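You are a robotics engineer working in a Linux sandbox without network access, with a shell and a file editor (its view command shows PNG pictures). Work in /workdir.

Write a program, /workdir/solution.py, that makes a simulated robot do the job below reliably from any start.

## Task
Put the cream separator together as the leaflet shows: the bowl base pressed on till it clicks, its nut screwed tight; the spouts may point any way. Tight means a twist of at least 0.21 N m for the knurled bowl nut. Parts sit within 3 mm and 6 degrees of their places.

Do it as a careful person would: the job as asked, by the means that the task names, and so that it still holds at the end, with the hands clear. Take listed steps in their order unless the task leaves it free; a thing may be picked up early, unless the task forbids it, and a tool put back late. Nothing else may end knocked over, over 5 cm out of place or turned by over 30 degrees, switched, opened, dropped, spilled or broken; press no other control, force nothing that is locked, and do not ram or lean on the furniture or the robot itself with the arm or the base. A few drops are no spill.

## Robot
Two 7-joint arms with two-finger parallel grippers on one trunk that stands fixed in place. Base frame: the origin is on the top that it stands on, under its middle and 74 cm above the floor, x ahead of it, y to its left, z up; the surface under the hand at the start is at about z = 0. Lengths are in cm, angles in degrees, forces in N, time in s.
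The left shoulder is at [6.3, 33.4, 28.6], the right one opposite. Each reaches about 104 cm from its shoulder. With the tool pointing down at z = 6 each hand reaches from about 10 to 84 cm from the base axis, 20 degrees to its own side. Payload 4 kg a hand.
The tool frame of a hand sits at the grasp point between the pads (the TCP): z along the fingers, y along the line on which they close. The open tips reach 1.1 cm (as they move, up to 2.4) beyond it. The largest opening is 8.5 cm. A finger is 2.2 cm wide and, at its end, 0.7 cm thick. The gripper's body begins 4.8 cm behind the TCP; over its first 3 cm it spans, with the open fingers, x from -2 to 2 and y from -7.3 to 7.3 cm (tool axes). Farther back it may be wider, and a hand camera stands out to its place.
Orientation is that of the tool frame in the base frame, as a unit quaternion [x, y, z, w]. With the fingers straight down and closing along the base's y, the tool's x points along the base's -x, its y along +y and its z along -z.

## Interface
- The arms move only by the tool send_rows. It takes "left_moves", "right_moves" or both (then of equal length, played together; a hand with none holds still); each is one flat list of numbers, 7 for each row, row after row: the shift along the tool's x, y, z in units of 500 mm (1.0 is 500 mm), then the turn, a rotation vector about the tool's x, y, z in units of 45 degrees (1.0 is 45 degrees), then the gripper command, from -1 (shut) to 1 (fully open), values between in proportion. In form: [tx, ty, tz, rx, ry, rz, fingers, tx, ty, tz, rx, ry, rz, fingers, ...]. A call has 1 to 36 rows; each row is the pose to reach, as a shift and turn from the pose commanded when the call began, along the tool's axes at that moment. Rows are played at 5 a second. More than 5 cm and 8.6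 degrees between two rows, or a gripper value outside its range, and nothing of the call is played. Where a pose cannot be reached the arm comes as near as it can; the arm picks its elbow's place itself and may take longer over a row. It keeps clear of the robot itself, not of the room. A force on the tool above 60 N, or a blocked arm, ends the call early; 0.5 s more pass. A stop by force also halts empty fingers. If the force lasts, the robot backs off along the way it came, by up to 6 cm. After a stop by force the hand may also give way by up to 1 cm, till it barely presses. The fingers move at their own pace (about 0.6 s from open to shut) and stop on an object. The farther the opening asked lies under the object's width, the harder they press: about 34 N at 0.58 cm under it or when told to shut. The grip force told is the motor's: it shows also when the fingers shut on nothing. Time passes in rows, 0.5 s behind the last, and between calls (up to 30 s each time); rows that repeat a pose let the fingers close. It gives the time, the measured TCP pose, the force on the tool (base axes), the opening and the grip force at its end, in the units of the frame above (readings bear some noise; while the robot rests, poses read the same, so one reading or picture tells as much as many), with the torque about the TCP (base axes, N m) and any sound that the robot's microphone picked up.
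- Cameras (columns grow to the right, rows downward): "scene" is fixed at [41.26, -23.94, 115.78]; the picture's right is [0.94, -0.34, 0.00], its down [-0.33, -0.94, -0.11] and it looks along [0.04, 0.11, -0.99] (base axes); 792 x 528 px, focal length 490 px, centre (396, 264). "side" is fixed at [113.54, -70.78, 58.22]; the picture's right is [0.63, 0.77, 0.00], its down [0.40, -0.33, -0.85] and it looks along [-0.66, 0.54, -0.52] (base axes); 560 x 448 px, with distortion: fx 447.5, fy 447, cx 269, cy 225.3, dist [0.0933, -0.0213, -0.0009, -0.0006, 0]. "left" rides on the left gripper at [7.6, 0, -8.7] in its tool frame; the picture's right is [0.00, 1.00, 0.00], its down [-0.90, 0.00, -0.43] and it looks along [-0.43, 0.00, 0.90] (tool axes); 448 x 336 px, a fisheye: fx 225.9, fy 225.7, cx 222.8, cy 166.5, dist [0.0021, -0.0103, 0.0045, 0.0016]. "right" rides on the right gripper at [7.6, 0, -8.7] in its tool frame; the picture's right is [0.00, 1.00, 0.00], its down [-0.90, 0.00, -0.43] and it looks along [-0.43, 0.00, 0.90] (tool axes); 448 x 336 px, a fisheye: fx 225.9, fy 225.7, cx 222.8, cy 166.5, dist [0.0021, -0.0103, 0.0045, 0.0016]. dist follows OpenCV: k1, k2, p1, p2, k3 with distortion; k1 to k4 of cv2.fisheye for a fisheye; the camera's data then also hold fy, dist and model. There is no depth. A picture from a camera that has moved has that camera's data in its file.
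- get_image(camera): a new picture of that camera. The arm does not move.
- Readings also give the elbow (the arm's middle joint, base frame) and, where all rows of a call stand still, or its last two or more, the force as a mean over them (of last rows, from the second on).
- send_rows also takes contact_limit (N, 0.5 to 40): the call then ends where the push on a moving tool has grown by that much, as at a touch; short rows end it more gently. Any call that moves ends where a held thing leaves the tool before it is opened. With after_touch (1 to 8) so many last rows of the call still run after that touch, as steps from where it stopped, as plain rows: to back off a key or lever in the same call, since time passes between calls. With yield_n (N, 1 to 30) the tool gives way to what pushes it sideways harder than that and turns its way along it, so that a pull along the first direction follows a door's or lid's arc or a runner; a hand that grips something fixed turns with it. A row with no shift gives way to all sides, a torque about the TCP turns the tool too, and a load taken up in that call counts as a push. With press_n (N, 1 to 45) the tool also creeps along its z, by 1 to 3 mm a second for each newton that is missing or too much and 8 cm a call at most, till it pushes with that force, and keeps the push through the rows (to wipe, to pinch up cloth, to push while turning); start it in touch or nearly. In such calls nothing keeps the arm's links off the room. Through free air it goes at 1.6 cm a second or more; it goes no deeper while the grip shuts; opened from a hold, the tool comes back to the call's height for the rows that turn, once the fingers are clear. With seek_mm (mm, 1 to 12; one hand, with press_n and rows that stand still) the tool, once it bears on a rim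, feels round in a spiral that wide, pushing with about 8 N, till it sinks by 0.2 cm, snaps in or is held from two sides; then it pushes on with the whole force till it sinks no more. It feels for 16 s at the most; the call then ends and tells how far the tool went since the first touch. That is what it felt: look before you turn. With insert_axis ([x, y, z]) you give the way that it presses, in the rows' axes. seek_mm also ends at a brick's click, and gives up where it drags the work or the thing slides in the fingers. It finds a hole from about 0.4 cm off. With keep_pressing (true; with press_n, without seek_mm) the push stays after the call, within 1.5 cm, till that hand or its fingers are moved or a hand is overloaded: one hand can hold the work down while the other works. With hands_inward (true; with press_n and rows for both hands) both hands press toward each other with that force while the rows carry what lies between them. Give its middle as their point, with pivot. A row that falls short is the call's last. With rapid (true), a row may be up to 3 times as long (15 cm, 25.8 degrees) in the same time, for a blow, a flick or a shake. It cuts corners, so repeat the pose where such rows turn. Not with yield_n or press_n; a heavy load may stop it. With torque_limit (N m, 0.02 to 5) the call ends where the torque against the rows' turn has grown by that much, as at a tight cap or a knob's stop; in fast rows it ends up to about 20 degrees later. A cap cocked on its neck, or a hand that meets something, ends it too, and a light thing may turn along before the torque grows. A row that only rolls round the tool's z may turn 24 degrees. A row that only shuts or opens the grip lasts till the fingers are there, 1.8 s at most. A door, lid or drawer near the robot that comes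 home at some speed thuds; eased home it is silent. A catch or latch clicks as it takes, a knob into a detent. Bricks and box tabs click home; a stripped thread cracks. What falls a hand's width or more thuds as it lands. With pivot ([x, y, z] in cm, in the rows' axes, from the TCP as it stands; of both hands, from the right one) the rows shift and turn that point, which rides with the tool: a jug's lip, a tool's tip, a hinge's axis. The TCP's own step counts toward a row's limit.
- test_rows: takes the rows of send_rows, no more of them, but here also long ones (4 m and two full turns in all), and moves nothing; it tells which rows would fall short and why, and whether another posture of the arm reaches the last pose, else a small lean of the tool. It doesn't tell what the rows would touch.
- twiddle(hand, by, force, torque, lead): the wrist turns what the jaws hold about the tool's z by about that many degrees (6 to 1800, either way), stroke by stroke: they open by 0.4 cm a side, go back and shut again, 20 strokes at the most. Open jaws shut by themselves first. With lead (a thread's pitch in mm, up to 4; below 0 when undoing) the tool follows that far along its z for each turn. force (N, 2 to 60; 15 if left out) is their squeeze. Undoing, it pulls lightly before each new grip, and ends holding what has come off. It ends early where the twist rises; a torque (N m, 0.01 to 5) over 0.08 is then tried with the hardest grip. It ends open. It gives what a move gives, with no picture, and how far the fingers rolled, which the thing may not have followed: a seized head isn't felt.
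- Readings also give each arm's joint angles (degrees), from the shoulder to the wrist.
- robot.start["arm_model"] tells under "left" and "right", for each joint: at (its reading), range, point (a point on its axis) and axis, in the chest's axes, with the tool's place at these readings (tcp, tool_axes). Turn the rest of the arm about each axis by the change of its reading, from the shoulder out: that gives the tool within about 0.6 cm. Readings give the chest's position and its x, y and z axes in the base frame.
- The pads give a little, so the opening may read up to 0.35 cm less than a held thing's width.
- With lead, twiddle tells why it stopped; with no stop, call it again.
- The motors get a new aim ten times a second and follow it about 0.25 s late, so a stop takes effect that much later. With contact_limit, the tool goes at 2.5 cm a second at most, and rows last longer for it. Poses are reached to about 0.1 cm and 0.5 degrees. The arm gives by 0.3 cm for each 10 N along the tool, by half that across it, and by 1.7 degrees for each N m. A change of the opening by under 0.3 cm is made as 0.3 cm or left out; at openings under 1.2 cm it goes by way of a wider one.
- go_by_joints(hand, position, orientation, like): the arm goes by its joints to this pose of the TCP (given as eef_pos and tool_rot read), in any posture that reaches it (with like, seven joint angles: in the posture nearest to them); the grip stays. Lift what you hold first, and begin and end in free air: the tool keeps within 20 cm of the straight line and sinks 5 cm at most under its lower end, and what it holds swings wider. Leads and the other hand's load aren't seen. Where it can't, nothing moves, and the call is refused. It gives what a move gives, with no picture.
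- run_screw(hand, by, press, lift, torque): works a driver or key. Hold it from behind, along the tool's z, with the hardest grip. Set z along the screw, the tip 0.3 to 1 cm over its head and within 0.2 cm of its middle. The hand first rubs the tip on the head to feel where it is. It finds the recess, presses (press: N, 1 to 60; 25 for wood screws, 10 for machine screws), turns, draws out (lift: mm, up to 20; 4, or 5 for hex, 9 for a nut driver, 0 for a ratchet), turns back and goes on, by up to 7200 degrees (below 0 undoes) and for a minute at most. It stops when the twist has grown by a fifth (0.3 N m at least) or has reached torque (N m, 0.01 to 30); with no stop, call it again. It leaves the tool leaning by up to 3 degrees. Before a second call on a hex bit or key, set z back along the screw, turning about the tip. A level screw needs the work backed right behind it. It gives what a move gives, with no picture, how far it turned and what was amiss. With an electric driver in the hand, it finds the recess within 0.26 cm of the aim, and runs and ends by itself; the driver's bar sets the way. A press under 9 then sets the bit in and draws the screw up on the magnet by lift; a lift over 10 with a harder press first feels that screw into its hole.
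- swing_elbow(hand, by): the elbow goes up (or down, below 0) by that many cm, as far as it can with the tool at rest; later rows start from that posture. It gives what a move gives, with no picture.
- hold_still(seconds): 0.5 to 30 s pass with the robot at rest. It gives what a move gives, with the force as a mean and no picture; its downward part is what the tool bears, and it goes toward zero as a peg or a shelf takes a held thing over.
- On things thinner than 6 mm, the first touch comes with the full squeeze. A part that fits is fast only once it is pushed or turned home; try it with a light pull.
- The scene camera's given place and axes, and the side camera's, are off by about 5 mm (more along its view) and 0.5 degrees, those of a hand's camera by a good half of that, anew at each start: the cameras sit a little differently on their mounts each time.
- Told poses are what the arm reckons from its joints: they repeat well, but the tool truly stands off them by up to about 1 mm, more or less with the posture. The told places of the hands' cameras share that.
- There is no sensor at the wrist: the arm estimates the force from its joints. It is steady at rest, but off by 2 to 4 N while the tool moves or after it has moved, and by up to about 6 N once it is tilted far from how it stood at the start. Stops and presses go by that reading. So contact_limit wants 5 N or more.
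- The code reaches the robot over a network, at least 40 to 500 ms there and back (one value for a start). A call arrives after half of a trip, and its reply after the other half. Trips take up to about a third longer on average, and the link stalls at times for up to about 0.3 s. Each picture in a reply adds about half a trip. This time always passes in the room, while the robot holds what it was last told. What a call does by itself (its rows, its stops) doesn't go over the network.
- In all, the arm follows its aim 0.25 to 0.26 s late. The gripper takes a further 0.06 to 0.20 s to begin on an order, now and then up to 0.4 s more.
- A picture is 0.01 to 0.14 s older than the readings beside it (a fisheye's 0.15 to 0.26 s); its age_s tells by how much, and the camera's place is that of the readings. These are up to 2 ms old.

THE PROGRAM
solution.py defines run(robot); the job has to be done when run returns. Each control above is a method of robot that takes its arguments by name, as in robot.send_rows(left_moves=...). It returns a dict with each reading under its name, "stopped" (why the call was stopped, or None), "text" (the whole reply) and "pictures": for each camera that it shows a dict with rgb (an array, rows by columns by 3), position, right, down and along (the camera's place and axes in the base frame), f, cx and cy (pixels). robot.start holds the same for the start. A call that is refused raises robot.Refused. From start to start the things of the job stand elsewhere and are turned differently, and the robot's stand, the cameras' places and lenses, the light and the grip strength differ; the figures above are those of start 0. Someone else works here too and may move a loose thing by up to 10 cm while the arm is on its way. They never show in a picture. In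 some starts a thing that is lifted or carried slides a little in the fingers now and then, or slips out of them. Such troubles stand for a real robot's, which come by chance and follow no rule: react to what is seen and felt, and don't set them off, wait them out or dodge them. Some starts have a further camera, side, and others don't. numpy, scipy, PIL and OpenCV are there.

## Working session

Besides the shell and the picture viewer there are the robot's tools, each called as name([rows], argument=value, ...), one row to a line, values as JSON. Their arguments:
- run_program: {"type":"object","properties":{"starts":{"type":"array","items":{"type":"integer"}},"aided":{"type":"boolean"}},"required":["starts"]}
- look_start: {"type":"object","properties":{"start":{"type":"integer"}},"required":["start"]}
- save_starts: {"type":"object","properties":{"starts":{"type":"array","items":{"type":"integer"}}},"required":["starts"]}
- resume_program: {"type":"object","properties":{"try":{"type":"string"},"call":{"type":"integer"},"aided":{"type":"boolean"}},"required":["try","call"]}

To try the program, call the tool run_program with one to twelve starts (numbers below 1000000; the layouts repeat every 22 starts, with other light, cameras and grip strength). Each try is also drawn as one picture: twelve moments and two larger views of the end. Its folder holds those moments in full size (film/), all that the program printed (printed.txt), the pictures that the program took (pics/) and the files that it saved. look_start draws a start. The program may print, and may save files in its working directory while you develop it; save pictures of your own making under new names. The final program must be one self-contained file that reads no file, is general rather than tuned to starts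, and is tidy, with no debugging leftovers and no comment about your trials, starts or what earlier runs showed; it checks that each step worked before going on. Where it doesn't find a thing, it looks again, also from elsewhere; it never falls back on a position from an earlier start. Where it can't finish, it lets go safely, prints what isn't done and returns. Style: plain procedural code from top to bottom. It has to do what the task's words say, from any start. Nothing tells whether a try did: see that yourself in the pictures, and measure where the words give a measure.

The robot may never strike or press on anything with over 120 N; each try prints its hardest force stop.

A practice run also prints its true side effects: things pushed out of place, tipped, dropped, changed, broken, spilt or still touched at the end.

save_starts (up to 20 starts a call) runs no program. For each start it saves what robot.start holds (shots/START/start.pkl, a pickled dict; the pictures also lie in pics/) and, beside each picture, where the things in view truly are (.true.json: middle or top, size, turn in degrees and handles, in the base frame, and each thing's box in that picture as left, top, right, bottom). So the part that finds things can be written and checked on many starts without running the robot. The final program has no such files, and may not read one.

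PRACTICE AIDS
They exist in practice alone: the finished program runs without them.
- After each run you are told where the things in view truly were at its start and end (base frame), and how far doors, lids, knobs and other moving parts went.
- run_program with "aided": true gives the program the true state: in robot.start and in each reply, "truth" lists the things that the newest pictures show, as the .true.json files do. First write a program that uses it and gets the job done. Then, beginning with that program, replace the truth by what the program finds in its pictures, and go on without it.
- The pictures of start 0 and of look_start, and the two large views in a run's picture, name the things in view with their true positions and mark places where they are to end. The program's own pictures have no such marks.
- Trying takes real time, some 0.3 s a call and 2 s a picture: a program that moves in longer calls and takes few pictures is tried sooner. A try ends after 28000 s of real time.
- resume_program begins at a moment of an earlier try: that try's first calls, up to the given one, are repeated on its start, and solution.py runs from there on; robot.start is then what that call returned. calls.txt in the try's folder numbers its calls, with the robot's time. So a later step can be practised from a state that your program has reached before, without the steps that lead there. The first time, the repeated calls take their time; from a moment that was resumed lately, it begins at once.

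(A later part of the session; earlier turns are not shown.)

```bash
cd /workdir; cat dev/instr.py dev/e0.py dev/e6.py dev/plan.py dev/devlib.py tmp/lg.sh; cat tmp/t14.py
```

```text
import pickle, time, copy
np.set_printoptions(suppress=True, precision=2, linewidth=400)
LOG = open("log.txt", "a")
def log(*a): print(*a, file=LOG, flush=True)
DEV = dict(n=0, tag='cal')
_note = note
def note(job, r):
    DEV['n']+=1
    s=_note(job, r)
    h=DEV.get('mover') or job['hand']
    extra=[l for l in r['text'].split('\n') if not l.startswith(('left_','right_','time_s','chest','left joints','right joints','truth'))]
    extra=[e.replace("the force on the tool changed by as much as was asked; the commanded pose now lies on the row's line, as far along as the tool got",'touch') for e in extra]
    log('  #%d t=%.1f %s'%(DEV['n'],r['time_s'],h[0]), measured(job,h),'F',r[h+'_force'],'T',r[h+'_wrist_torque'],'gap',r[h+'_finger_gap'],r[h+'_gripper_force'],'J',np.round(r[h+'_joint angles']).astype(int),extra or '')
    return s
_move = move
def move(job, hand, *a, **k):
    DEV['mover']=hand
    s=_move(job, hand, *a, **k)
    if s=='fell short': log('  SHORT', hand, a[-1] if a else '')
    return s
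def slim(things): return [{k:v for k,v in t.items() if k!='views'} for t in things]
def take_view(job, camera):
    r = job["robot"].get_image(camera=camera); DEV['n']+=1
    v = view_from(job, camera, r["pictures"][camera]); DEV['truth']=r.get('truth')
    pickle.dump(dict(pic=r['pictures'][camera],tool=v['tool'],gap=gap_of(job,camera) if camera in HANDS else None,balance=job['balance'][camera],mount=job['mount'].get(camera,np.zeros(6)),truth=r.get('truth'),stack=slim(job['stack']),loose=slim(job['loose']),centre=job['centre'],pegs=job['pegs']),open('v%03d_%s_%s.pkl'%(DEV['n'],camera,DEV['tag'].replace(' ','')),'wb'))
    if r.get('truth') and camera in HANDS and v['tool'] is not None and job['opening'][camera]<.1:
        t,R=v['tool']
        near=min(r['truth'],key=lambda x:np.linalg.norm(np.array(x['centre'])-t))
        log('   true in tool',near['name'],(np.array(near['centre'])-t)@R,'tilt',near['tilt'],near['centre'])
    return v
_fit_part = fit_part
def fit_part(job, kind):
    DEV['tag']=kind; DEV['job']=job
    return _fit_part(job, kind)
_run = run
def run(robot):
    try: _run(robot)
    except Exception:
        import traceback; log(traceback.format_exc()); print('CRASH')
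    job = DEV.get('job')
    if job:
        DEV['tag']='end'; take_view(job,'scene')
        log('END', [t['kind'] for t in job['stack']][-1], len(job['stack'])-1, 'cpu %.0f' % time.process_time(), 'rss', __import__('resource').getrusage(0).ru_maxrss//1000)
_check_hold = check_hold
def check_hold(job, hand, kind, hold):
    new = _check_hold(job, hand, kind, hold)
    pickle.dump(dict(kind=kind,hold=hold,new=new,grip=job['grip'][hand],view='v%03d_%s_%s.pkl'%(DEV['n'],hand,DEV['tag'].replace(' ',''))),open('h%03d.pkl'%DEV['n'],'wb'))
    return new


# forced drops (development only)
import os
START = int(os.getcwd().split('start')[-1]) if 'start' in os.getcwd() else 0
exec(open('/workdir/dev/plan.py').read())
PLAN = PLANS.get(START, {})
RNG = np.random.default_rng(START + PLAN.get('seed', 0))
class Dropper:
    def __init__(self, robot): self.__dict__['r'] = robot
    def __getattr__(self, name): return getattr(self.r, name)
    def send_rows(self, **k):
        key = next(n for n in k if n.endswith('_moves'))
        if DEV.get('armed') and len(k[key]) > 7 * 5:
            rows = np.array(k[key]).reshape(-1, 7); width = DEV.pop('armed')
            at = min(int(RNG.integers(*PLAN.get('rows', (1, 9)))), len(rows) - 3)
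            rows = rows[:at + 3]; rows[at:, 6] = min(2 * (width + .9) / 8.5 - 1, 1)
            self.r.send_rows(**{key: rows.ravel().tolist()})
            r = self.r.send_rows(**{key: [0, 0, 0, 0, 0, 0, -1] * 4}); DEV['n'] += 1
            r['stopped'] = 'the held thing left the tool'
            log('FORCED DROP', DEV['tag'], 'row', at)
            return r
        return self.r.send_rows(**k)
_carry = carry
def carry(job, hand, thing, hold, target):
    if thing['kind'] in PLAN.get('drop', ()) and not thing.get('dropped'):
        thing['dropped'] = True; DEV['armed'] = job['grip'][hand]['width']
    return _carry(job, hand, thing, hold, target)
_fit2 = fit_part
def fit_part(job, kind):
    if PLAN.get('stop') == kind: return False
    if kind in PLAN.get('skip', ()): return True
    before = list(job['loose'])
    ok = _fit2(job, kind)
    if not ok and kind in PLAN.get('drop', ()):
        log('LOST', kind); job['loose'] = [t for t in job['loose'] if not t.get('dropped')]
        return kind in ('disc', 'float', 'tap plug')
    return ok
_run2 = run
def run(robot): _run2(Dropper(robot))
BOWL = ['base','distributor','disc','necked disc','hood','nut']
UPPER = ['skim spout','cream spout','float chamber','float','tank','tap plug']
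PLANS = {s: dict(skip=BOWL, drop=UPPER[k:], rows=r) for s, k, r in
         [(0,0,(3,12)),(1,0,(5,12)),(2,1,(3,12)),(4,1,(6,12)),(5,2,(3,12)),(6,2,(6,12)),(7,3,(4,12)),(8,3,(6,12)),(9,3,(7,14)),(11,0,(1,6))]}
import sys,pickle,glob,os,time
sys.path.insert(0,'/workdir/tmp')
_src=''.join(open('/workdir/dev/'+f).read() for f in sorted(os.listdir('/workdir/dev')) if f[0]=='p' and f[1].isdigit() and f.endswith('.py'))
exec(compile(_src,'parts','exec'))
from mont import mont
np.set_printoptions(suppress=True, precision=2, linewidth=220)
def load(f,mount=None):
    d=pickle.load(open(f,'rb'))
    v=make_view(d['pic'],d['balance'],d['mount'] if mount is None else mount,d['tool'],d['gap'])
    v['d']=d
    return v
def draw(v,things,k=3,crop=None,others=()):
    im=cv2.resize(v['d']['pic']['rgb'][...,::-1],None,fx=k,fy=k,interpolation=cv2.INTER_CUBIC)
    cols=[(0,255,0),(255,0,255),(0,255,255),(255,255,0)]
    for n,(kind,pose) in enumerate(things):
        pts,_=visible_edges(v,kind,pose,others)
        if len(pts)==0: continue
        for p in project(v,pose[0]+pts@frame_of(pose[1]).T):
            cv2.circle(im,(int((p[0]+.5)*k*4-2),int((p[1]+.5)*k*4-2)),4,cols[n%4],-1,cv2.LINE_AA,2)
    if crop is not None:
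        c=((project(v,crop[0])+.5)*k).astype(int); r=int(crop[1]*k)
        im=np.pad(im,((r,r),(r,r),(0,0)))[max(c[1],0):c[1]+2*r,max(c[0],0):c[0]+2*r]
    return im

NAMES={'distributor':'bowl distributor','disc':'bowl disc','necked disc':'necked disc','hood':'bowl hood','skim spout':'skim milk spout','cream spout':'cream spout','float chamber':'float chamber','float':'milk float','tank':'milk tank','tap plug':'tap plug'}
KINDS={k.replace(' ',''):k for k in PARTS}
def true_entry(d,kind,near):
    ts=[t for t in (d['truth'] or []) if t['name']==NAMES.get(kind)]
    return min(ts,key=lambda t:np.linalg.norm(np.array(t['centre'])-near),default=None)
#!/bin/sh
# compact log view
grep -v "^TEST\|^{'" | sed "s/array//g; s/ T \[[^]]*\]//; s/  */ /g; s/stopped in row \([0-9]*\) ([a-z]* hand): /row\1 /; s/; the commanded pose is now the measured one//" | cut -c1-${1:-190}
import pickle,glob,sys
r=sys.argv[1]; names=sys.argv[2:]; last=None
for f in sorted(glob.glob(r+'/v*.pkl'),key=lambda f:int(f.split('/v')[1].split('_')[0])):
    d=pickle.load(open(f,'rb'))
    t={x['name']:(x['centre'],x['tilt'],x.get('turn',x.get('yaw'))) for x in d['truth']}
    now=[t.get(n) for n in names]
    if now!=last: print(f.split('/')[-1], *now)
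    last=now
print(d['centre'], d['truth'][0].keys())
```

```bash
cd /workdir; awk '/== fit cream spout 0/,0' runs/019_start5/log.txt | head -60 | tmp/lg.sh 230
```

```text
== fit cream spout 0
plan cream spout right [39.43 0. -1. ] 5.9
 #63 t=150.6 r [58.58 2.86 11.72 39.52 -0.15 -0.07] F [-0.6, 1.0, 0.4] gap 2.01 0.0 J [ 18 61 -46 54 40 78 -15] 
spot cream spout [55.17 7.01 0. ] [(([55.13, 6.91, 0. ]), 0.87)]
plan cream spout right [39.38 0. 1. ] 5.9
 #65 t=152.6 r [51.68 11.1 8. 39.52 -0.15 -0.07] F [-0.3, 0.4, 1.2] gap 2.01 0.0 J [ 27 63 -44 57 41 73 -26] 
spot cream spout [55.13 6.91 0. ] [(([55.13, 6.91, 0. ]), 0.84)]
 #67 t=153.6 r [51.7 11.08 8.03 39.52 -0.15 -0.07] F [-0.3, 0.4, 1.1] gap 2.01 0.1 J [ 27 63 -44 57 41 73 -26] 
 #68 t=155.4 r [51.74 11.06 5.83 39.52 -0.15 -0.07] F [-0.3, 1.4, 2.1] gap 2.01 0.0 J [ 27 65 -44 58 42 71 -26] 
 #69 t=157.6 r [51.71 11.07 4.55 39.52 -0.15 -0.07] F [-0.1, 0.6, 1.4] gap 2.01 0.1 J [ 28 66 -43 59 42 69 -26] 
 #70 t=158.7 r [51.7 11.07 4.57 39.52 -0.15 -0.07] F [-0.4, 0.2, 1.7] gap 0.43 28.6 J [ 27 66 -43 59 42 69 -26] 
 true in tool cream spout [-1.84 7.9 2.18] tilt 0 [55.3, 3.8, 2.4]
gripped cream spout [55.13 6.91 0. ] [55.16 6.83 0. ] [0. 0. 1.] 0.72 gap 0.43
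 #72 t=160.3 r [51.71 11.1 7.11 39.52 -0.11 0.04] F [-1.2, -0.3, -1.1] gap 0.43 28.2 J [ 27 64 -45 58 42 72 -26] 
 #73 t=165.7 r [ 46.41 -31.47 21.06 -104.54 -0.16 -0.02] F [0.8, 1.4, -1.1] gap 0.43 28.3 J [ -13 20 -20 102 8 59 -114] 
 true in tool cream spout [-1.71 8. 2.17] tilt 0 [39.1, -27.8, 18.9]
steady cream spout [-0. -0.15 -0.07] match 0.74
hold cream spout (([-0.01, 5.47, 4.58]), ([-0., 0., -1.])) shift [ 0.01 -0.18 -0.07] turn 0.6 match 0.74
 #75 t=168.1 r [ 46.48 -31.47 18.37 -104.38 -0.16 -0.02] F [-0.3, -0.2, 0.7] gap 0.43 28.1 J [ -12 22 -19 105 8 54 -115] 
 #76 t=168.8 r [ 46.48 -31.47 18.4 -104.38 -0.16 -0.02] F [-0.2, 0.0, 0.9] gap 0.43 28.2 J [ -12 22 -19 105 8 54 -115] 
 #77 t=171.2 r [ 46.45 -31.42 17.27 -104.38 -0.07 -0.09] F [0.0, 0.9, 1.0] gap 0.43 28.4 J [ -12 23 -18 106 9 52 -115] 
 #78 t=173.1 r [ 46.46 -31.43 16.97 -104.38 -0.16 -0.02] F [-0.5, 1.0, 1.7] gap 0.43 28.3 J [ -12 24 -18 106 9 52 -115] ['row6 touch']
 #79 t=174.5 r [ 46.46 -31.43 16.97 -104.38 -0.16 -0.02] F [-0.4, 0.6, 1.6] gap 0.43 28.2 J [ -12 24 -18 106 9 52 -115] ['row4 touch']
down cream spout 0 False (([ 41.17, -30.04, 12.4 ]), ([-0., -0., 1.])) rest 12.42
 #80 t=175.7 r [ 46.46 -31.42 16.97 -104.38 -0.16 -0.02] F [0.2, 0.6, 1.4] gap 1.27 0.2 J [ -12 24 -18 106 9 52 -115] 
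 #81 t=176.7 r [ 46.5 -31.37 20.05 -104.38 -0.32 -0.04] F [0.1, 0.3, -0.3] gap 1.27 0.0 J [ -12 21 -18 103 7 57 -114] 
 #82 t=177.6 r [ 46.46 -31.42 20.7 -104.38 -0.16 -0.02] F [0.8, -0.4, -0.5] gap 1.27 0.0 J [ -12 20 -18 102 7 58 -114] 
seated cream spout 1 [ 0.11 -0. 0.01] tilt 0.6 match 0.76
== fit float chamber 0
plan float chamber right [103.71 0. -1. ] 4.6
 #84 t=183.2 r [ 33.21 -25.02 20.8 49.8 -0.05 -0.1 ] F [0.4, -0.2, 1.6] gap 2.01 0.2 J [-36 10 -58 121 10 54 22] 
 #85 t=186.2 r [ 28.48 -22.6 10.37 103.65 -0.02 -0.16] F [1.3, 0.3, 1.6] gap 2.01 0.4 J [-16 23 -51 137 34 32 41] 
spot float chamber [ 23.31 -23.97 0. ] [(([ 23.24, -23.92, 0. ]), 0.89)]
plan float chamber right [103.95 0. -1. ] 4.9
 #87 t=188.6 r [ 28.53 -22.61 6.55 104.13 -0. 0. ] F [-0.5, 0.5, 2.0] gap 2.01 0.0 J [ -6 28 -39 140 46 24 31] 
spot float chamber [ 23.24 -23.92 0. ] [(([ 23.23, -24. , 0. ]), 0.87)]
 #89 t=189.6 r [ 28.46 -22.71 6.56 104.13 -0. 0. ] F [0.2, 0.7, 1.4] gap 2.01 0.1 J [ -6 28 -39 140 46 24 31] 
 #90 t=191.2 r [ 28.47 -22.7 4.84 104.22 0.02 0.16] F [-0.4, 0.4, 1.5] gap 2.01 0.0 J [ 0 30 -32 141 52 20 26] 
 #91 t=193.3 r [ 28.44 -22.71 3.54 104.06 0.09 0.07] F [0.1, 0.3, 1.5] gap 2.01 0.0 J [ 4 32 -26 142 57 16 21] 
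 #92 t=194.7 r [ 28.46 -22.71 3.56 104.22 -0. 0. ] F [0.3, 0.6, 1.9] gap 0.53 28.5 J [ 4 32 -26 142 57 16 21] 
 true in tool float chamber [-0.06 -5.44 1.86] tilt 0 [23.2, -24.1, 1.7]
gripped float chamber [ 23.23 -24. 0. ] [ 23.35 -24.12 0. ] [0. 0. 1.] 0.86 gap 0.53
 #94 t=196.3 r [ 28.49 -22.67 6.12 104.13 0.09 0.07] F [0.9, 0.1, -1.8] gap 0.53 28.8 J [ -4 28 -37 141 47 23 30] 
FORCED DROP float chamber row 9
 #96 t=201.0 r [ 34.62 -28.57 23.96 58.41 0.2 -0.11] F [-1.6, 1.4, 0.9] gap 0.0 24.9 J [-47 7 -60 116 7 60 42] 
== fit float chamber 1
 #97 t=204.3 r [ 19.54 -29.14 20.08 17.5 -15.13 -0.11] F [0.2, -0.8, 1.5] gap 8.53 0.1 J [-68 -4 -78 132 -2 64 10] 
 #99 t=206.6 r [ 28.86 -18.92 26.61 17.83 -0.21 0.15] F [-0.7, 0.0, 0.1] gap 8.53 0.1 J [-65 -16 -77 115 -17 70 13] 
 #101 t=208.4 r [ 33.12 -32.22 26.52 17.72 -0.19 0.26] F [-1.2, 1.4, 0.4] gap 8.53 0.0 J [-73 -1 -72 115 -1 66 20] 
likeliest float chamber [(([ 28.68, -25.72, -0.08]), ([0.01, 0.02, 1. ]), 0.81), (([ 28.68, -25.72, -0.08]), ([0.01, 0.02, 1. ]), 0.81), (([ 28.68, -25.72, -0.08]), ([0.01, 0.02, 1. ]), 0.81)]
plan float chamber right [48.89 -8. 1. ] 4.8
 #103 t=214.6 r [ 25.38 -21.34 10.32 48.81 -8.21 -0.05] F [0.1, 0.1, 1.8] gap 2.01 0.1 J [-102 -29 -115 134 -32 44 59] 
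spot float chamber [ 28.68 -25.72 0. ] [(([ 28.71, -25.65, 0. ]), 0.9)]
plan float chamber right [34.03 0. 1. ] 4.8
 #105 t=220.6 r [ 44.9 -57.93 39.03 -32.16 -0.11 -0.03] F [0.7, 1.0, 1.1] gap 2.01 0.2 J [-55 25 -39 65 16 95 -12] 
 #106 t=223.4 r [ 44.87 -57.89 39.02 -31.8 -0.14 0.08] F [0.6, 0.4, 1.0] gap 2.01 0.1 J [-30 21 5 66 -2 94 2] 
 #107 t=228.4 r [ 25.83 -21.23 6.52 33.94 -0.08 0.14] F [-0.1, 0.1, 1.0] gap 2.01 0.2 J [ 16 22 -18 144 25 16 -23] 
spot float chamber [ 28.71 -25.65 0. ] [(([ 28.77, -25.72, 0. ]), 0.87)]
 #109 t=229.4 r [ 25.85 -21.23 6.5 33.97 -0.08 0.14] F [-0.8, 0.5, 0.9] gap 2.01 0.1 J [ 16 22 -18 144 25 16 -23] 
 #110 t=231.0 r [ 25.88 -21.3 4.78 33.97 -0.08 0.14] F [-0.1, 0.9, 1.1] gap 2.01 0.1 J [ 20 26 -13 145 28 11 -26] 
```

```bash
cd /workdir; grep -v "^  #" runs/019_start9/log.txt | tmp/lg.sh 200 | tail -60; python3 tmp/t14.py runs/019_start9 "skim milk spout" "cream spout" "float chamber" "milk float" | cut -c1-250
```

```text
plan float chamber right [96.89 0. 1. ] 5.6
spot float chamber [29.3 -4.07 0. ] [(([29.28, -4.07, 0. ]), 0.88)]
 true in tool float chamber [-0.03 5.31 1.9 ] tilt 0 [29.2, -4.1, 1.7]
gripped float chamber [29.28 -4.07 0. ] [29.32 -4.11 0. ] [0. 0. 1.] 0.86 gap 0.48
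 true in tool float chamber [-0.02 5.29 1.88] tilt 0 [43.2, -13.3, 22.2]
steady float chamber [ 0.1 -0.04 -0.01] match 0.80
hold float chamber (([-0.05, 5.42, 3.6 ]), ([ 0., 0., -1.])) shift [ 0.09 -0.05 -0.01] turn 0.5 match 0.80
down float chamber 0 False (([ 43.16, -13.43, 16.63]), ([-0., 0., 1.])) rest 16.62
seated float chamber 1 [-0. 0.06 0.02] tilt 0.1 match 0.82
== fit float 0
plan float right [12.4 0. 0. ] 4.6
spot float [53.62 -8.91 0. ] [(([53.66, -8.83, 0. ]), 0.8)]
plan float right [12.46 0. 0. ] 4.9
spot float [53.66 -8.83 0. ] [(([53.65, -8.85, 0. ]), 0.77)]
 true in tool milk float [-0.06 0.01 2.71] tilt 0 [53.6, -8.9, 1.2]
gripped float [53.65 -8.85 0. ] [53.66 -8.92 0. ] [0. 0. 1.] 0.75 gap 1.35
FORCED DROP float row 9
seated float 1 [-0.08 0.05 -0.04] tilt 0.5 match 0.77
== fit tank 0
plan tank right [77.47 0. 0. ] 5.7
spot tank [15.35 7.57 0. ] [(([15.36, 7.37, 0. ]), 0.76)]
plan tank right [77.4 0. 0. ] 5.8
spot tank [15.36 7.37 0. ] [(([15.33, 7.38, 0. ]), 0.68), (([15.33, 7.38, 0. ]), 0.63), (([ 4.02, 10.8 , 0. ]), 0.1)]
 true in tool milk tank [ 0.07 0. -0.1 ] tilt 0 [15.4, 7.4, 3.6]
gripped tank [15.33 7.38 0. ] [15.33 7.36 0. ] [0. 0. 1.] 0.51 gap 2.4
FORCED DROP tank row 12
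seated tank 1 [-0.01 0.03 -0.59] tilt 0.2 match 0.17
seated tank 3 [-0.08 0. 1.66] tilt 0.4 match 0.15
== fit tank 1
likeliest tank [(([ 43.21, -13.42, 19.42]), ([0., 0., 1.]), 0.0), (([ 28.95, -15.46, -0.75]), ([ 0.13, -0.02, 0.99]), 0.0), (([ 30.11, -12.01, 17.45]), ([ 0.85, -0.5 , -0.19]), 0.0)]
likeliest tank [(([ 29.14, -15.54, 0.08]), ([-0.01, 0.01, 1. ]), 0.52), (([ 30.43, -38.68, 12.94]), ([ 0. , 0.76, -0.65]), 0.36), (([46.03, 20.13, 10.77]), ([-0.65, -0.67, -0.37]), 0.28)]
likeliest tank [(([ 29.17, -15.64, 0.12]), ([0.01, 0.02, 1. ]), 0.76), (([ 29.4 , -15.76, -0.33]), ([0. , 0.03, 1. ]), 0.6), (([ 29.27, -15.44, -0.49]), ([-0.01, -0.01, 1. ]), 0.6)]
plan tank right [112.87 -8. 0. ] 4.3
spot tank [ 29.17 -15.64 0. ] [(([ 29.33, -15.54, 0. ]), 0.75)]
plan tank right [112.83 -8. 0. ] 4.3
spot tank [ 29.33 -15.54 0. ] [(([ 29.23, -15.64, 0. ]), 0.7)]
 true in tool milk tank [-0.08 0.01 -0.01] tilt 0 [29.2, -15.5, 3.6]
gripped tank [ 29.23 -15.64 0. ] [ 29.21 -15.73 0. ] [0. 0. 1.] 0.53 gap 2.25
 true in tool milk tank [-0.21 -0. 0.08] tilt 1 [43.3, -13.4, 28.1]
steady tank [ 0.02 -0. -0.02] match 0.59
hold tank (([ 0.19, -0.08, 3.59]), ([-0.14, 0. , -0.99])) shift [ 0.02 0.01 -0.02] turn 0.3 match 0.59
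down tank 0 False (([ 43.22, -13.37, 20.3 ]), ([-0. , -0.01, 1. ])) rest 19.42
 true in tool milk tank [-0.13 0.03 -0. ] tilt 2 [43.4, -13.4, 23.9]
steady tank [ 0.01 -0.01 -0.06] match 0.57
hold tank (([ 0.19, -0.08, 3.59]), ([-0.14, 0. , -0.99])) shift [-0. -0. -0.06] turn 0.5 match 0.57
down tank 1 False (([ 43.18, -13.4 , 20.31]), ([ 0., -0., 1.])) rest 19.42
down tank 1 True (([ 43.18, -13.53, 20.14]), ([-0.01, -0. , 1. ])) rest 19.42
 true in tool milk tank [-0.28 0. 0.06] tilt 3 [43.2, -13.6, 23.7]
steady tank [-0.05 -0.05 -0.01] match 0.60
hold tank (([ 0.19, -0.08, 3.59]), ([-0.14, 0. , -0.99])) shift [-0.04 -0.03 -0.01] turn 0.8 match 0.60
down tank 2 False (([ 43.01, -13.7 , 18.49]), ([0.01, 0.02, 1. ])) rest 19.42
seated tank 1 [ 0.01 -0. -0.16] tilt 0.0 match 0.11
seated tank 3 [ 0.07 0.03 -0.51] tilt 0.8 match 0.11
== fit tank 2
likeliest tank [(([ 27.93, -31.96, 6.87]), ([ 0.51, -0.64, 0.57]), 0.38), (([50.46, -7.31, 20.09]), ([-0.69, -0.68, -0.25]), 0.36), (([ 47.32, -12.9 , 20.6 ]), ([-0.88, -0.32, 0.36]), 0.16)]
likeliest tank [(([50.34, 14.73, 13.08]), ([-0.66, -0.65, -0.39]), 0.41), (([44.39, -9.39, 20.89]), ([ 0.02, -0.97, 0.25]), 0.28), (([ 43.21, -13.42, 19.42]), ([0., 0., 1.]), 0.0)]
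likeliest tank [(([ 44.08, -14.6 , 25.65]), ([-0.26, 0.72, -0.64]), 0.33), (([ 43.21, -13.42, 19.42]), ([0., 0., 1.]), 0.0), (([13.41, 31.43, 13.74]), ([-0.48, -0.87, 0.03]), 0.0)]
likeliest tank [(([ 43.21, -13.42, 19.42]), ([0., 0., 1.]), 0.0), (([45.88, -7.82, 16.62]), ([ 0.45, -0.77, -0.46]), 0.0), (([ 73.14, -11.43, 21.97]), ([-0.9 , -0.27, -0.34]), 0.0)]
LOST tank
END float 4 cpu 804 rss 341
v004_scene_cal.pkl ([44.0, 3.9, 3.7], 0, -43.0) ([31.4, 18.9, 2.4], 0, -45.0) ([29.2, -4.1, 1.7], 0, 124.0) ([53.6, -8.8, 1.2], 0, 148.0)
v050_right_skimspout.pkl ([44.2, 3.9, 3.7], 0, -43.0) ([31.4, 18.9, 2.4], 0, -45.0) ([29.2, -4.1, 1.7], 0, 124.0) ([53.6, -8.8, 1.2], 0, 148.0)
v053_right_skimspout.pkl ([40.9, -15.2, 13.8], 0, -144.0) ([31.4, 18.9, 2.4], 0, -45.0) ([29.2, -4.1, 1.7], 0, 124.0) ([53.6, -8.8, 1.2], 0, 148.0)
v062_right_skimspout.pkl ([40.7, -15.2, 9.3], 0, -144.0) ([31.4, 18.9, 2.4], 0, -45.0) ([29.2, -4.1, 1.7], 0, 124.0) ([53.6, -8.8, 1.2], 0, 148.0)
v071_right_creamspout.pkl ([40.7, -15.2, 9.3], 0, -144.0) ([31.5, 18.8, 2.4], 0, -45.0) ([29.2, -4.1, 1.7], 0, 124.0) ([53.6, -8.8, 1.2], 0, 148.0)
v074_right_creamspout.pkl ([40.7, -15.2, 9.3], 0, -144.0) ([40.4, -14.8, 19.0], 0, -153.0) ([29.2, -4.1, 1.7], 0, 124.0) ([53.6, -8.8, 1.2], 0, 148.0)
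v083_right_creamspout.pkl ([40.7, -15.2, 9.3], 0, -144.0) ([40.5, -14.8, 14.8], 0, -153.0) ([29.2, -4.1, 1.7], 0, 124.0) ([53.6, -8.8, 1.2], 0, 148.0)
v095_right_floatchamber.pkl ([40.7, -15.2, 9.3], 0, -144.0) ([40.5, -14.8, 14.8], 0, -153.0) ([43.2, -13.3, 22.2], 0, 55.0) ([53.6, -8.8, 1.2], 0, 148.0)
v103_right_floatchamber.pkl ([40.7, -15.2, 9.3], 0, -144.0) ([40.5, -14.7, 14.8], 0, -153.0) ([43.2, -13.3, 18.3], 0, 55.0) ([53.6, -8.8, 1.2], 0, 148.0)
v112_right_float.pkl ([40.7, -15.2, 9.3], 0, -144.0) ([40.5, -14.7, 14.8], 0, -153.0) ([43.2, -13.3, 18.3], 0, 55.0) ([53.6, -8.9, 1.2], 0, 148.0)
v119_right_float.pkl ([40.7, -15.2, 9.3], 0, -144.0) ([40.5, -14.7, 14.8], 0, -153.0) ([43.2, -13.3, 18.3], 0, 55.0) ([43.0, -13.3, 18.7], 0, 161.0)
v135_right_tank.pkl ([40.7, -15.2, 9.3], 0, -144.0) ([40.5, -14.8, 14.8], 0, -153.0) ([43.2, -13.3, 18.3], 0, 56.0) ([43.1, -13.4, 18.7], 0, 162.0)
v143_right_tank.pkl ([40.7, -15.2, 9.3], 0, -144.0) ([40.5, -14.8, 14.8], 0, -153.0) ([43.4, -13.3, 18.3], 0, 56.0) ([43.3, -13.3, 18.6], 0, 162.0)
v145_right_tank.pkl ([41.1, -15.7, 9.3], 0, -134.0) ([41.0, -15.8, 14.8], 0, -132.0) ([43.2, -13.5, 18.3], 0, 74.0) ([43.2, -13.4, 18.7], 0, 178.0)
v171_right_tank.pkl ([43.2, -14.0, 10.0], 15, -131.0) ([44.5, -13.1, 15.3], 15, -129.0) ([47.2, -10.1, 17.8], 15, 77.0) ([47.4, -10.0, 18.1], 15, -178.0)
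v176_right_tank.pkl ([43.3, -14.0, 10.0], 15, -131.0) ([44.6, -13.1, 15.3], 15, -129.0) ([47.3, -10.1, 17.8], 15, 77.0) ([47.5, -10.0, 18.1], 15, -179.0)
v184_right_tank.pkl ([48.8, -14.8, 8.3], 43, -110.0) ([52.6, -14.2, 12.2], 43, -108.0) ([56.0, -11.0, 13.4], 43, 92.0) ([56.3, -10.9, 13.6], 43, -162.0)
v193_right_tank.pkl ([58.5, -13.6, 5.7], 90, -46.0) ([62.6, -9.6, 5.6], 90, -55.0) ([75.6, 42.5, -72.3], 0, 107.0) ([206.3, 86.7, -71.6], 93, 68.0)
{'left': array([ 43.07462953, -13.41842012,   0.        ]), 'right': array([ 43.21438906, -13.41540938,   0.        ])} dict_keys(['name', 'centre', 'size', 'yaw', 'tilt', 'foot_top_z'])
```

```bash
cd /workdir; awk '/== fit tank 1/,/== fit tank 2/' runs/019_start9/log.txt | tmp/lg.sh 230 | tail -62
```

```text
 #146 t=259.0 r [ 47.41 -19.14 29.33 28.38 0.03 0.11] F [-0.1, -0.3, 1.5] gap 8.52 0.0 J [ 4 20 -20 86 7 75 4] 
likeliest tank [(([ 43.21, -13.42, 19.42]), ([0., 0., 1.]), 0.0), (([ 28.95, -15.46, -0.75]), ([ 0.13, -0.02, 0.99]), 0.0), (([ 30.11, -12.01, 17.45]), ([ 0.85, -0.5 , -0.19]), 0.0)]
 #148 t=290.8 r [ 33.55 -18.63 32.04 28.49 0.11 -0.03] F [1.4, 0.2, 0.9] gap 8.52 0.1 J [ 5 2 -23 103 1 76 0] 
 #150 t=292.5 r [40.79 -6.78 31.99 28.49 -0.11 0.03] F [-0.1, -0.7, 1.4] gap 8.52 0.0 J [ 18 20 -26 82 9 80 -17] 
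 #152 t=294.2 r [ 47.37 -19.1 31.94 28.38 0.03 0.11] F [1.0, 0.0, 1.9] gap 8.52 0.1 J [ 3 19 -22 82 7 80 3] 
likeliest tank [(([ 29.14, -15.54, 0.08]), ([-0.01, 0.01, 1. ]), 0.52), (([ 30.43, -38.68, 12.94]), ([ 0. , 0.76, -0.65]), 0.36), (([46.03, 20.13, 10.77]), ([-0.65, -0.67, -0.37]), 0.28)]
 #154 t=327.4 r [ 20.41 -22.33 20.03 37.91 -8.06 -0.14] F [0.7, -0.5, 1.8] gap 8.52 0.0 J [ 2 -2 -32 131 -1 59 4] 
 #156 t=329.3 r [25.65 -9.47 19.99 38.07 -0.04 -0.11] F [0.0, 0.1, 1.7] gap 8.52 0.1 J [ 16 11 -39 119 9 53 -22] 
 #158 t=332.0 r [ 34.27 -20.37 24.3 38.07 -0.04 -0.11] F [0.6, -0.4, 0.9] gap 8.52 0.1 J [ -1 6 -27 114 3 61 10] 
likeliest tank [(([ 29.17, -15.64, 0.12]), ([0.01, 0.02, 1. ]), 0.76), (([ 29.4 , -15.76, -0.33]), ([0. , 0.03, 1. ]), 0.6), (([ 29.27, -15.44, -0.49]), ([-0.01, -0.01, 1. ]), 0.6)]
plan tank right [112.87 -8. 0. ] 4.3
 #160 t=339.8 r [ 28.5 -14.03 14.07 112.99 -7.98 0.22] F [1.0, -0.2, 0.3] gap 3.99 0.0 J [ 16 20 -40 124 27 48 39] 
spot tank [ 29.17 -15.64 0. ] [(([ 29.33, -15.54, 0. ]), 0.75)]
plan tank right [112.83 -8. 0. ] 4.3
 #162 t=343.3 r [ 28.86 -14.44 10.27 112.99 -7.98 0.22] F [0.6, -0.3, 1.6] gap 3.99 0.1 J [ 19 25 -36 128 34 41 33] 
spot tank [ 29.33 -15.54 0. ] [(([ 29.23, -15.64, 0. ]), 0.7)]
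 #164 t=344.2 r [ 28.79 -14.5 10.26 112.99 -7.98 0.22] F [0.9, 0.1, 1.0] gap 3.99 0.2 J [ 19 25 -36 128 34 41 33] 
 #165 t=347.4 r [ 29.08 -15.19 4.78 112.99 -7.98 0.22] F [0.4, -0.6, 1.4] gap 3.99 0.1 J [ 25 33 -26 131 45 30 23] 
 #166 t=349.5 r [ 29.17 -15.37 3.47 112.99 -7.98 0.22] F [0.7, -0.3, 1.0] gap 3.99 0.1 J [ 27 34 -24 132 48 28 21] 
 #167 t=350.8 r [ 29.16 -15.43 3.58 112.79 -7.83 -0.24] F [0.8, -0.6, 3.6] gap 2.25 37.0 J [ 27 34 -23 132 48 27 20] 
 true in tool milk tank [-0.08 0.01 -0.01] tilt 0 [29.2, -15.5, 3.6]
gripped tank [ 29.23 -15.64 0. ] [ 29.21 -15.73 0. ] [0. 0. 1.] 0.53 gap 2.25
 #169 t=352.3 r [ 29.19 -15.42 6.04 112.96 -7.89 -0.14] F [0.3, 0.2, -2.9] gap 2.25 36.7 J [ 23 31 -28 131 43 32 26] 
 #170 t=356.8 r [ 43.49 -13.3 28.15 28.66 -7.91 -0.35] F [-0.3, -0.1, -0.5] gap 2.19 36.5 J [ 12 25 -24 82 9 83 -8] 
 true in tool milk tank [-0.21 -0. 0.08] tilt 1 [43.3, -13.4, 28.1]
steady tank [ 0.02 -0. -0.02] match 0.59
hold tank (([ 0.19, -0.08, 3.59]), ([-0.14, 0. , -0.99])) shift [ 0.02 0.01 -0.02] turn 0.3 match 0.59
 #172 t=359.7 r [ 43.49 -13.29 24.39 28.66 -7.91 -0.35] F [0.0, -1.0, 0.0] gap 2.19 36.7 J [ 11 27 -25 87 11 77 -9] 
 #173 t=360.4 r [ 43.48 -13.29 24.08 28.66 -7.91 -0.35] F [0.0, -0.8, 0.1] gap 2.19 36.5 J [ 11 27 -25 87 11 76 -10] 
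 #174 t=362.2 r [ 43.52 -13.27 23.9 28.44 -7.57 0.02] F [1.4, 0.2, 0.0] gap 2.19 36.9 J [ 11 27 -25 88 11 76 -10] ['row6 touch']
 #175 t=363.7 r [ 43.5 -13.31 23.88 28.55 -7.45 0. ] F [1.4, 0.1, -1.0] gap 2.19 37.0 J [ 11 27 -25 88 11 75 -9] ['row5 touch']
down tank 0 False (([ 43.22, -13.37, 20.3 ]), ([-0. , -0.01, 1. ])) rest 19.42
 true in tool milk tank [-0.13 0.03 -0. ] tilt 2 [43.4, -13.4, 23.9]
steady tank [ 0.01 -0.01 -0.06] match 0.57
hold tank (([ 0.19, -0.08, 3.59]), ([-0.14, 0. , -0.99])) shift [-0. -0. -0.06] turn 0.5 match 0.57
 #177 t=365.0 r [ 43.51 -13.33 24.38 28.42 -7.76 -0.28] F [0.2, -1.7, -1.8] gap 2.19 36.3 J [ 11 27 -25 87 11 76 -10] 
 #178 t=365.7 r [ 43.5 -13.34 24.35 28.42 -7.76 -0.28] F [0.2, -1.7, -1.8] gap 2.19 37.0 J [ 11 27 -25 87 11 76 -10] 
 #179 t=366.5 r [ 43.5 -13.34 24.07 28.42 -7.76 -0.28] F [0.6, -1.5, -0.6] gap 2.19 36.9 J [ 11 27 -25 87 11 76 -10] 
 #180 t=368.3 r [ 43.5 -13.24 23.88 28.55 -7.45 0. ] F [1.1, -0.6, -1.2] gap 2.19 36.8 J [ 11 27 -25 88 11 75 -9] ['row6 touch']
 #181 t=369.6 r [ 43.49 -13.32 23.89 28.54 -7.95 -0.11] F [1.1, -0.6, -0.2] gap 2.19 36.4 J [ 11 27 -25 87 11 76 -9] ['row4 touch']
down tank 1 False (([ 43.18, -13.4 , 20.31]), ([ 0., -0., 1.])) rest 19.42
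 #182 t=386.8 r [ 43.51 -13.38 23.79 28.32 -6.98 0.46] F [1.7, 3.3, 6.5] gap 2.19 36.9 J [ 11 26 -24 88 10 74 -9] ['the right tool went since the first touch: [-0.02, -0.11, -0.08]']
 #183 t=388.3 r [ 43.45 -13.47 23.72 27.33 -7.37 -0.21] F [0.9, -0.1, -1.1] gap 2.19 37.2 J [ 12 26 -24 88 10 75 -10] ['row5 touch']
down tank 1 True (([ 43.18, -13.53, 20.14]), ([-0.01, -0. , 1. ])) rest 19.42
 true in tool milk tank [-0.28 0. 0.06] tilt 3 [43.2, -13.6, 23.7]
steady tank [-0.05 -0.05 -0.01] match 0.60
hold tank (([ 0.19, -0.08, 3.59]), ([-0.14, 0. , -0.99])) shift [-0.04 -0.03 -0.01] turn 0.8 match 0.60
 #185 t=389.6 r [ 43.36 -13.54 24.32 27.47 -7.87 -0.32] F [1.2, 0.4, -1.3] gap 2.19 36.9 J [ 12 26 -24 88 10 76 -10] ['heard: thud, thud, thud, thud']
 #186 t=390.4 r [ 43.39 -13.48 24.31 27.31 -8.7 -0.84] F [1.1, 0.2, -1.1] gap 2.19 37.0 J [ 12 27 -24 86 10 78 -10] 
 #187 t=391.1 r [ 43.4 -13.47 24.16 27.31 -8.7 -0.84] F [1.2, 0.1, -0.8] gap 2.19 36.9 J [ 12 27 -24 87 11 77 -10] 
 #188 t=393.5 r [ 43.39 -13.55 23.06 27.31 -8.7 -0.84] F [1.6, -0.4, -0.6] gap 2.19 36.2 J [ 12 28 -24 88 11 76 -11] 
 #189 t=395.6 r [ 43.34 -13.56 22.06 27.3 -8.84 -0.92] F [0.3, -1.5, -0.5] gap 2.19 36.5 J [ 13 28 -23 89 11 74 -11] 
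down tank 2 False (([ 43.01, -13.7 , 18.49]), ([0.01, 0.02, 1. ])) rest 19.42
 #190 t=397.0 r [ 43.37 -13.56 22.06 27.56 -8.73 -0.93] F [0.5, -1.6, 0.5] gap 3.96 0.1 J [ 13 28 -23 89 11 74 -11] ['heard: thud']
 #191 t=397.9 r [ 43.39 -13.53 25.09 27.56 -8.6 -0.85] F [0.3, -0.7, -0.2] gap 3.99 0.1 J [ 12 27 -24 86 10 79 -10] 
 #192 t=399.5 r [ 43.38 -13.5 30.08 27.56 -8.73 -0.93] F [0.6, -0.1, -0.8] gap 3.96 0.0 J [ 13 24 -24 79 9 87 -9] 
seated tank 1 [ 0.01 -0. -0.16] tilt 0.0 match 0.11
 #194 t=402.1 r [ 33.41 -18.58 34.52 28.35 0.05 -0.25] F [1.6, -0.8, 0.4] gap 8.52 0.0 J [ 4 1 -24 99 1 80 0] 
 #196 t=403.8 r [40.71 -6.8 34.5 28.24 -0.19 -0.31] F [0.3, 0.0, -0.1] gap 8.52 0.0 J [ 18 19 -28 78 9 85 -17] 
 #198 t=405.5 r [ 47.39 -19.09 34.56 28.38 -0. 0. ] F [-0.6, 0.9, 1.5] gap 8.52 0.1 J [ 2 19 -24 78 8 84 3] 
seated tank 3 [ 0.07 0.03 -0.51] tilt 0.8 match 0.11
== fit tank 2
```

```bash
cd /workdir; python3 tmp/t14.py runs/019_start5 "skim milk spout" "cream spout" "float chamber"  | cut -c1-250;  grep -v "^  #" runs/019_start6/log.txt | tmp/lg.sh 220 | tail -40
```

```text
v004_scene_cal.pkl ([53.2, -17.3, 3.7], 0, -98.0) ([55.3, 3.8, 2.4], 0, -84.0) ([23.1, -23.9, 1.7], 0, 70.0)
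v050_right_skimspout.pkl ([53.3, -17.4, 3.7], 0, -98.0) ([55.3, 3.8, 2.4], 0, -84.0) ([23.1, -23.9, 1.7], 0, 70.0)
v053_right_skimspout.pkl ([38.2, -30.8, 13.9], 0, -164.0) ([55.3, 3.8, 2.4], 0, -84.0) ([23.1, -23.9, 1.7], 0, 70.0)
v062_right_skimspout.pkl ([38.1, -30.8, 9.3], 0, -164.0) ([55.3, 3.8, 2.4], 0, -84.0) ([23.1, -23.9, 1.7], 0, 70.0)
v074_right_creamspout.pkl ([38.1, -30.8, 9.3], 0, -164.0) ([39.1, -27.8, 18.9], 0, 132.0) ([23.1, -23.9, 1.7], 0, 70.0)
v083_right_creamspout.pkl ([38.1, -30.9, 9.3], 0, -164.0) ([39.1, -27.7, 14.8], 0, 132.0) ([23.1, -23.9, 1.7], 0, 70.0)
v086_right_floatchamber.pkl ([38.0, -30.9, 9.3], 0, -165.0) ([39.1, -27.6, 14.9], 2, 128.0) ([23.1, -23.9, 1.7], 0, 70.0)
v088_right_floatchamber.pkl ([38.0, -30.9, 9.3], 0, -165.0) ([39.6, -27.8, 14.7], 10, 113.0) ([23.1, -23.9, 1.7], 0, 70.0)
v093_right_floatchamber.pkl ([38.0, -30.9, 9.3], 0, -165.0) ([39.6, -27.8, 14.7], 10, 113.0) ([23.2, -24.1, 1.7], 0, 72.0)
v098_right_floatchamber.pkl ([38.0, -30.9, 9.3], 0, -165.0) ([39.6, -27.8, 14.7], 10, 113.0) ([28.5, -25.7, 1.7], 0, 42.0)
v113_right_floatchamber.pkl ([38.0, -30.9, 9.3], 0, -165.0) ([39.6, -27.8, 14.7], 10, 113.0) ([28.6, -25.7, 1.7], 0, 44.0)
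v116_right_floatchamber.pkl ([38.0, -30.9, 9.3], 0, -165.0) ([39.6, -27.8, 14.7], 10, 113.0) ([41.1, -30.0, 22.0], 0, 16.0)
v121_right_floatchamber.pkl ([38.0, -30.9, 9.3], 0, -164.0) ([39.6, -27.9, 14.9], 8, 113.0) ([41.1, -29.9, 18.9], 1, 16.0)
v129_right_floatchamber.pkl ([38.0, -31.0, 9.3], 0, -164.0) ([39.4, -28.1, 14.8], 10, 116.0) ([41.1, -29.8, 18.8], 2, 17.0)
v145_right_floatchamber.pkl ([38.0, -31.0, 9.3], 0, -163.0) ([39.3, -28.2, 14.8], 10, 117.0) ([28.6, -25.6, 1.7], 0, 45.0)
v161_right_floatchamber.pkl ([38.0, -31.0, 9.3], 0, -163.0) ([39.3, -28.2, 14.8], 10, 117.0) ([41.1, -30.0, 22.1], 0, 17.0)
v166_right_floatchamber.pkl ([38.0, -31.0, 9.3], 0, -163.0) ([39.3, -28.2, 14.8], 10, 116.0) ([41.1, -29.9, 18.8], 1, 17.0)
v173_right_floatchamber.pkl ([37.9, -31.1, 9.3], 0, -162.0) ([39.2, -28.0, 14.8], 9, 119.0) ([41.1, -29.7, 18.8], 2, 18.0)
v187_right_floatchamber.pkl ([38.0, -31.0, 9.3], 0, -160.0) ([39.3, -27.9, 14.7], 9, 121.0) ([28.7, -25.6, 1.8], 1, 46.0)
v202_right_floatchamber.pkl ([38.0, -31.0, 9.3], 0, -160.0) ([39.3, -27.9, 14.7], 9, 121.0) ([28.9, -25.6, 1.8], 1, 47.0)
v205_right_floatchamber.pkl ([38.0, -31.0, 9.3], 0, -160.0) ([39.3, -27.9, 14.7], 9, 121.0) ([41.1, -29.9, 22.1], 1, 19.0)
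v214_right_floatchamber.pkl ([38.0, -31.0, 9.3], 0, -161.0) ([39.4, -27.6, 14.8], 6, 120.0) ([41.0, -30.0, 18.6], 6, 19.0)
v277_right_tank.pkl ([38.0, -31.0, 9.3], 0, -161.0) ([39.6, -27.8, 14.9], 5, 119.0) ([41.1, -30.3, 18.6], 5, 18.0)
v290_right_tank.pkl ([38.0, -31.1, 9.3], 0, -161.0) ([39.5, -27.7, 14.8], 5, 119.0) ([41.0, -30.1, 18.5], 5, 19.0)
{'left': array([ 40.93154855, -30.0356246 ,   0.        ]), 'right': array([ 41.18955736, -30.03930787,   0.        ])} dict_keys(['name', 'centre', 'size', 'yaw', 'tilt', 'foot_top_z'])
spot skim spout [ 49.7 -10.35 0. ] [(([ 49.72, -10.39, 0. ]), 0.78)]
 true in tool skim milk spout [-2.1 7.72 4.07] tilt 0 [49.0, -13.4, 3.7]
gripped skim spout [ 49.72 -10.39 0. ] [ 49.79 -10.51 0. ] [0. 0. 1.] 0.73 gap 0.53
 true in tool skim milk spout [-2.08 7.71 4.04] tilt 0 [35.2, -27.9, 13.9]
steady skim spout [ 0.04 -0.18 -0.14] match 0.78
hold skim spout (([-0.05, 5.54, 7.77]), ([ 0., 0., -1.])) shift [ 0.03 -0.14 -0.14] turn 0.4 match 0.78
down skim spout 0 False (([ 36.05, -25.13, 5.6 ]), ([0., 0., 1.])) rest 5.62
seated skim spout 1 [0.06 0.12 0.09] tilt 0.3 match 0.87
== fit cream spout 0
plan cream spout right [50.61 0. 1. ] 5.9
spot cream spout [45.82 14.74 0. ] [(([46.7 , 14.39, 0. ]), 0.42), (([47.71, 14.03, 0. ]), 0.79)]
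plan cream spout right [48.88 0. -1. ] 5.9
spot cream spout [47.71 14.03 0. ] [(([47.69, 14.15, 0. ]), 0.81)]
 true in tool cream spout [-2.21 -3.09 2.19] tilt 0 [48.0, 11.0, 2.4]
gripped cream spout [47.69 14.15 0. ] [47.69 14.08 0. ] [0. 0. 1.] 0.79 gap 0.48
 true in tool cream spout [-2.21 -3.13 2.12] tilt 0 [33.1, -26.2, 19.1]
steady cream spout [ 0.1 0.02 -0.11] match 0.75
hold cream spout (([-0.08, -5.34, 4.59]), ([-0., -0., -1.])) shift [ 0.08 0.02 -0.11] turn 0.3 match 0.75
down cream spout 0 False (([ 36.01, -25.01, 12.39]), ([ 0. , -0.01, 1. ])) rest 12.42
seated cream spout 1 [ 0.07 -0.06 -0.07] tilt 0.5 match 0.82
== fit float chamber 0
plan float chamber right [49.35 0. 1. ] 5.8
spot float chamber [ 22.98 -13.98 0. ] [(([ 22.95, -14.04, 0. ]), 0.87)]
plan float chamber right [49.32 0. 1. ] 5.8
spot float chamber [ 22.95 -14.04 0. ] [(([ 22.93, -14.03, 0. ]), 0.86)]
 true in tool float chamber [0.01 5.37 1.9 ] tilt 0 [22.9, -14.0, 1.7]
gripped float chamber [ 22.93 -14.03 0. ] [ 22.96 -14.11 0. ] [0. 0. 1.] 0.83 gap 0.48
FORCED DROP float chamber row 8
seated float chamber 1 [ 0.06 -0.08 -1.84] tilt 1.7 match 0.21
seated float chamber 3 [ 0.1 -0.01 -1.63] tilt 1.4 match 0.13
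== fit float chamber 1
likeliest float chamber [(([17.58, -4.6 , -0.29]), ([-0.04, -0.02, 1. ]), 0.44), (([20.97, -7.17, 8.22]), ([ 0.84, -0.48, -0.25]), 0.36), (([ 35.92, -24.58, 19.14]), ([-0.19, -0.91, 0.37]), 0.23)]
likeliest float chamber [(([ 36.02, -25.07, 16.62]), ([0., 0., 1.]), 0.0), (([18.36, -3.99, -0.39]), ([-0.02, 0.11, 0.99]), 0.0), (([18.3 , -3.96, -0.38]), ([0.05, 0.08, 1. ]), 0.0)]
likeliest float chamber [(([18.31, -4.08, -0.48]), ([0.01, 0.03, 1. ]), 0.64), (([ 14.03, -44.36, 3.21]), ([-0.23, 0.2 , 0.95]), 0.44), (([ 10.43, -46.06, 1.5 ]), ([0.06, 0.1 , 0.99]), 0.43)]
likeliest float chamber [(([17.23, -2.67, 6.63]), ([ 0.67, -0.33, 0.67]), 0.36), (([ 36.02, -25.07, 16.62]), ([0., 0., 1.]), 0.0), (([18.36, -3.85, -0.24]), ([-0.14, 0.05, 0.99]), 0.0)]
likeliest float chamber [(([ 11.05, -44.43, 0.58]), ([ 0.09, -0.05, 0.99]), 0.4), (([ 11.12, -44.44, 0.68]), ([ 0.09, -0.03, 1. ]), 0.4), (([ 59.6 , -47.35, 5.02]), ([ 0.7 , -0.32, 0.64]), 0.25)]
likeliest float chamber [(([19.55, -3.55, -0.08]), ([-0.06, 0.03, 1. ]), 0.48), (([61.31, 1.5 , 3.19]), ([0.35, 0.64, 0.68]), 0.25), (([ 35.67, -25.7 , 19.26]), ([0.37, 0.69, 0.62]), 0.2)]
likeliest float chamber [(([16.68, -3.46, 6.43]), ([0.69, 0.12, 0.71]), 0.35), (([ 35.86, -24.93, 16.56]), ([-0.25, 0.81, -0.52]), 0.0), (([ 36.02, -25.07, 16.62]), ([0., 0., 1.]), 0.0)]
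LOST float chamber
END cream spout 2 cpu 346 rss 341
```

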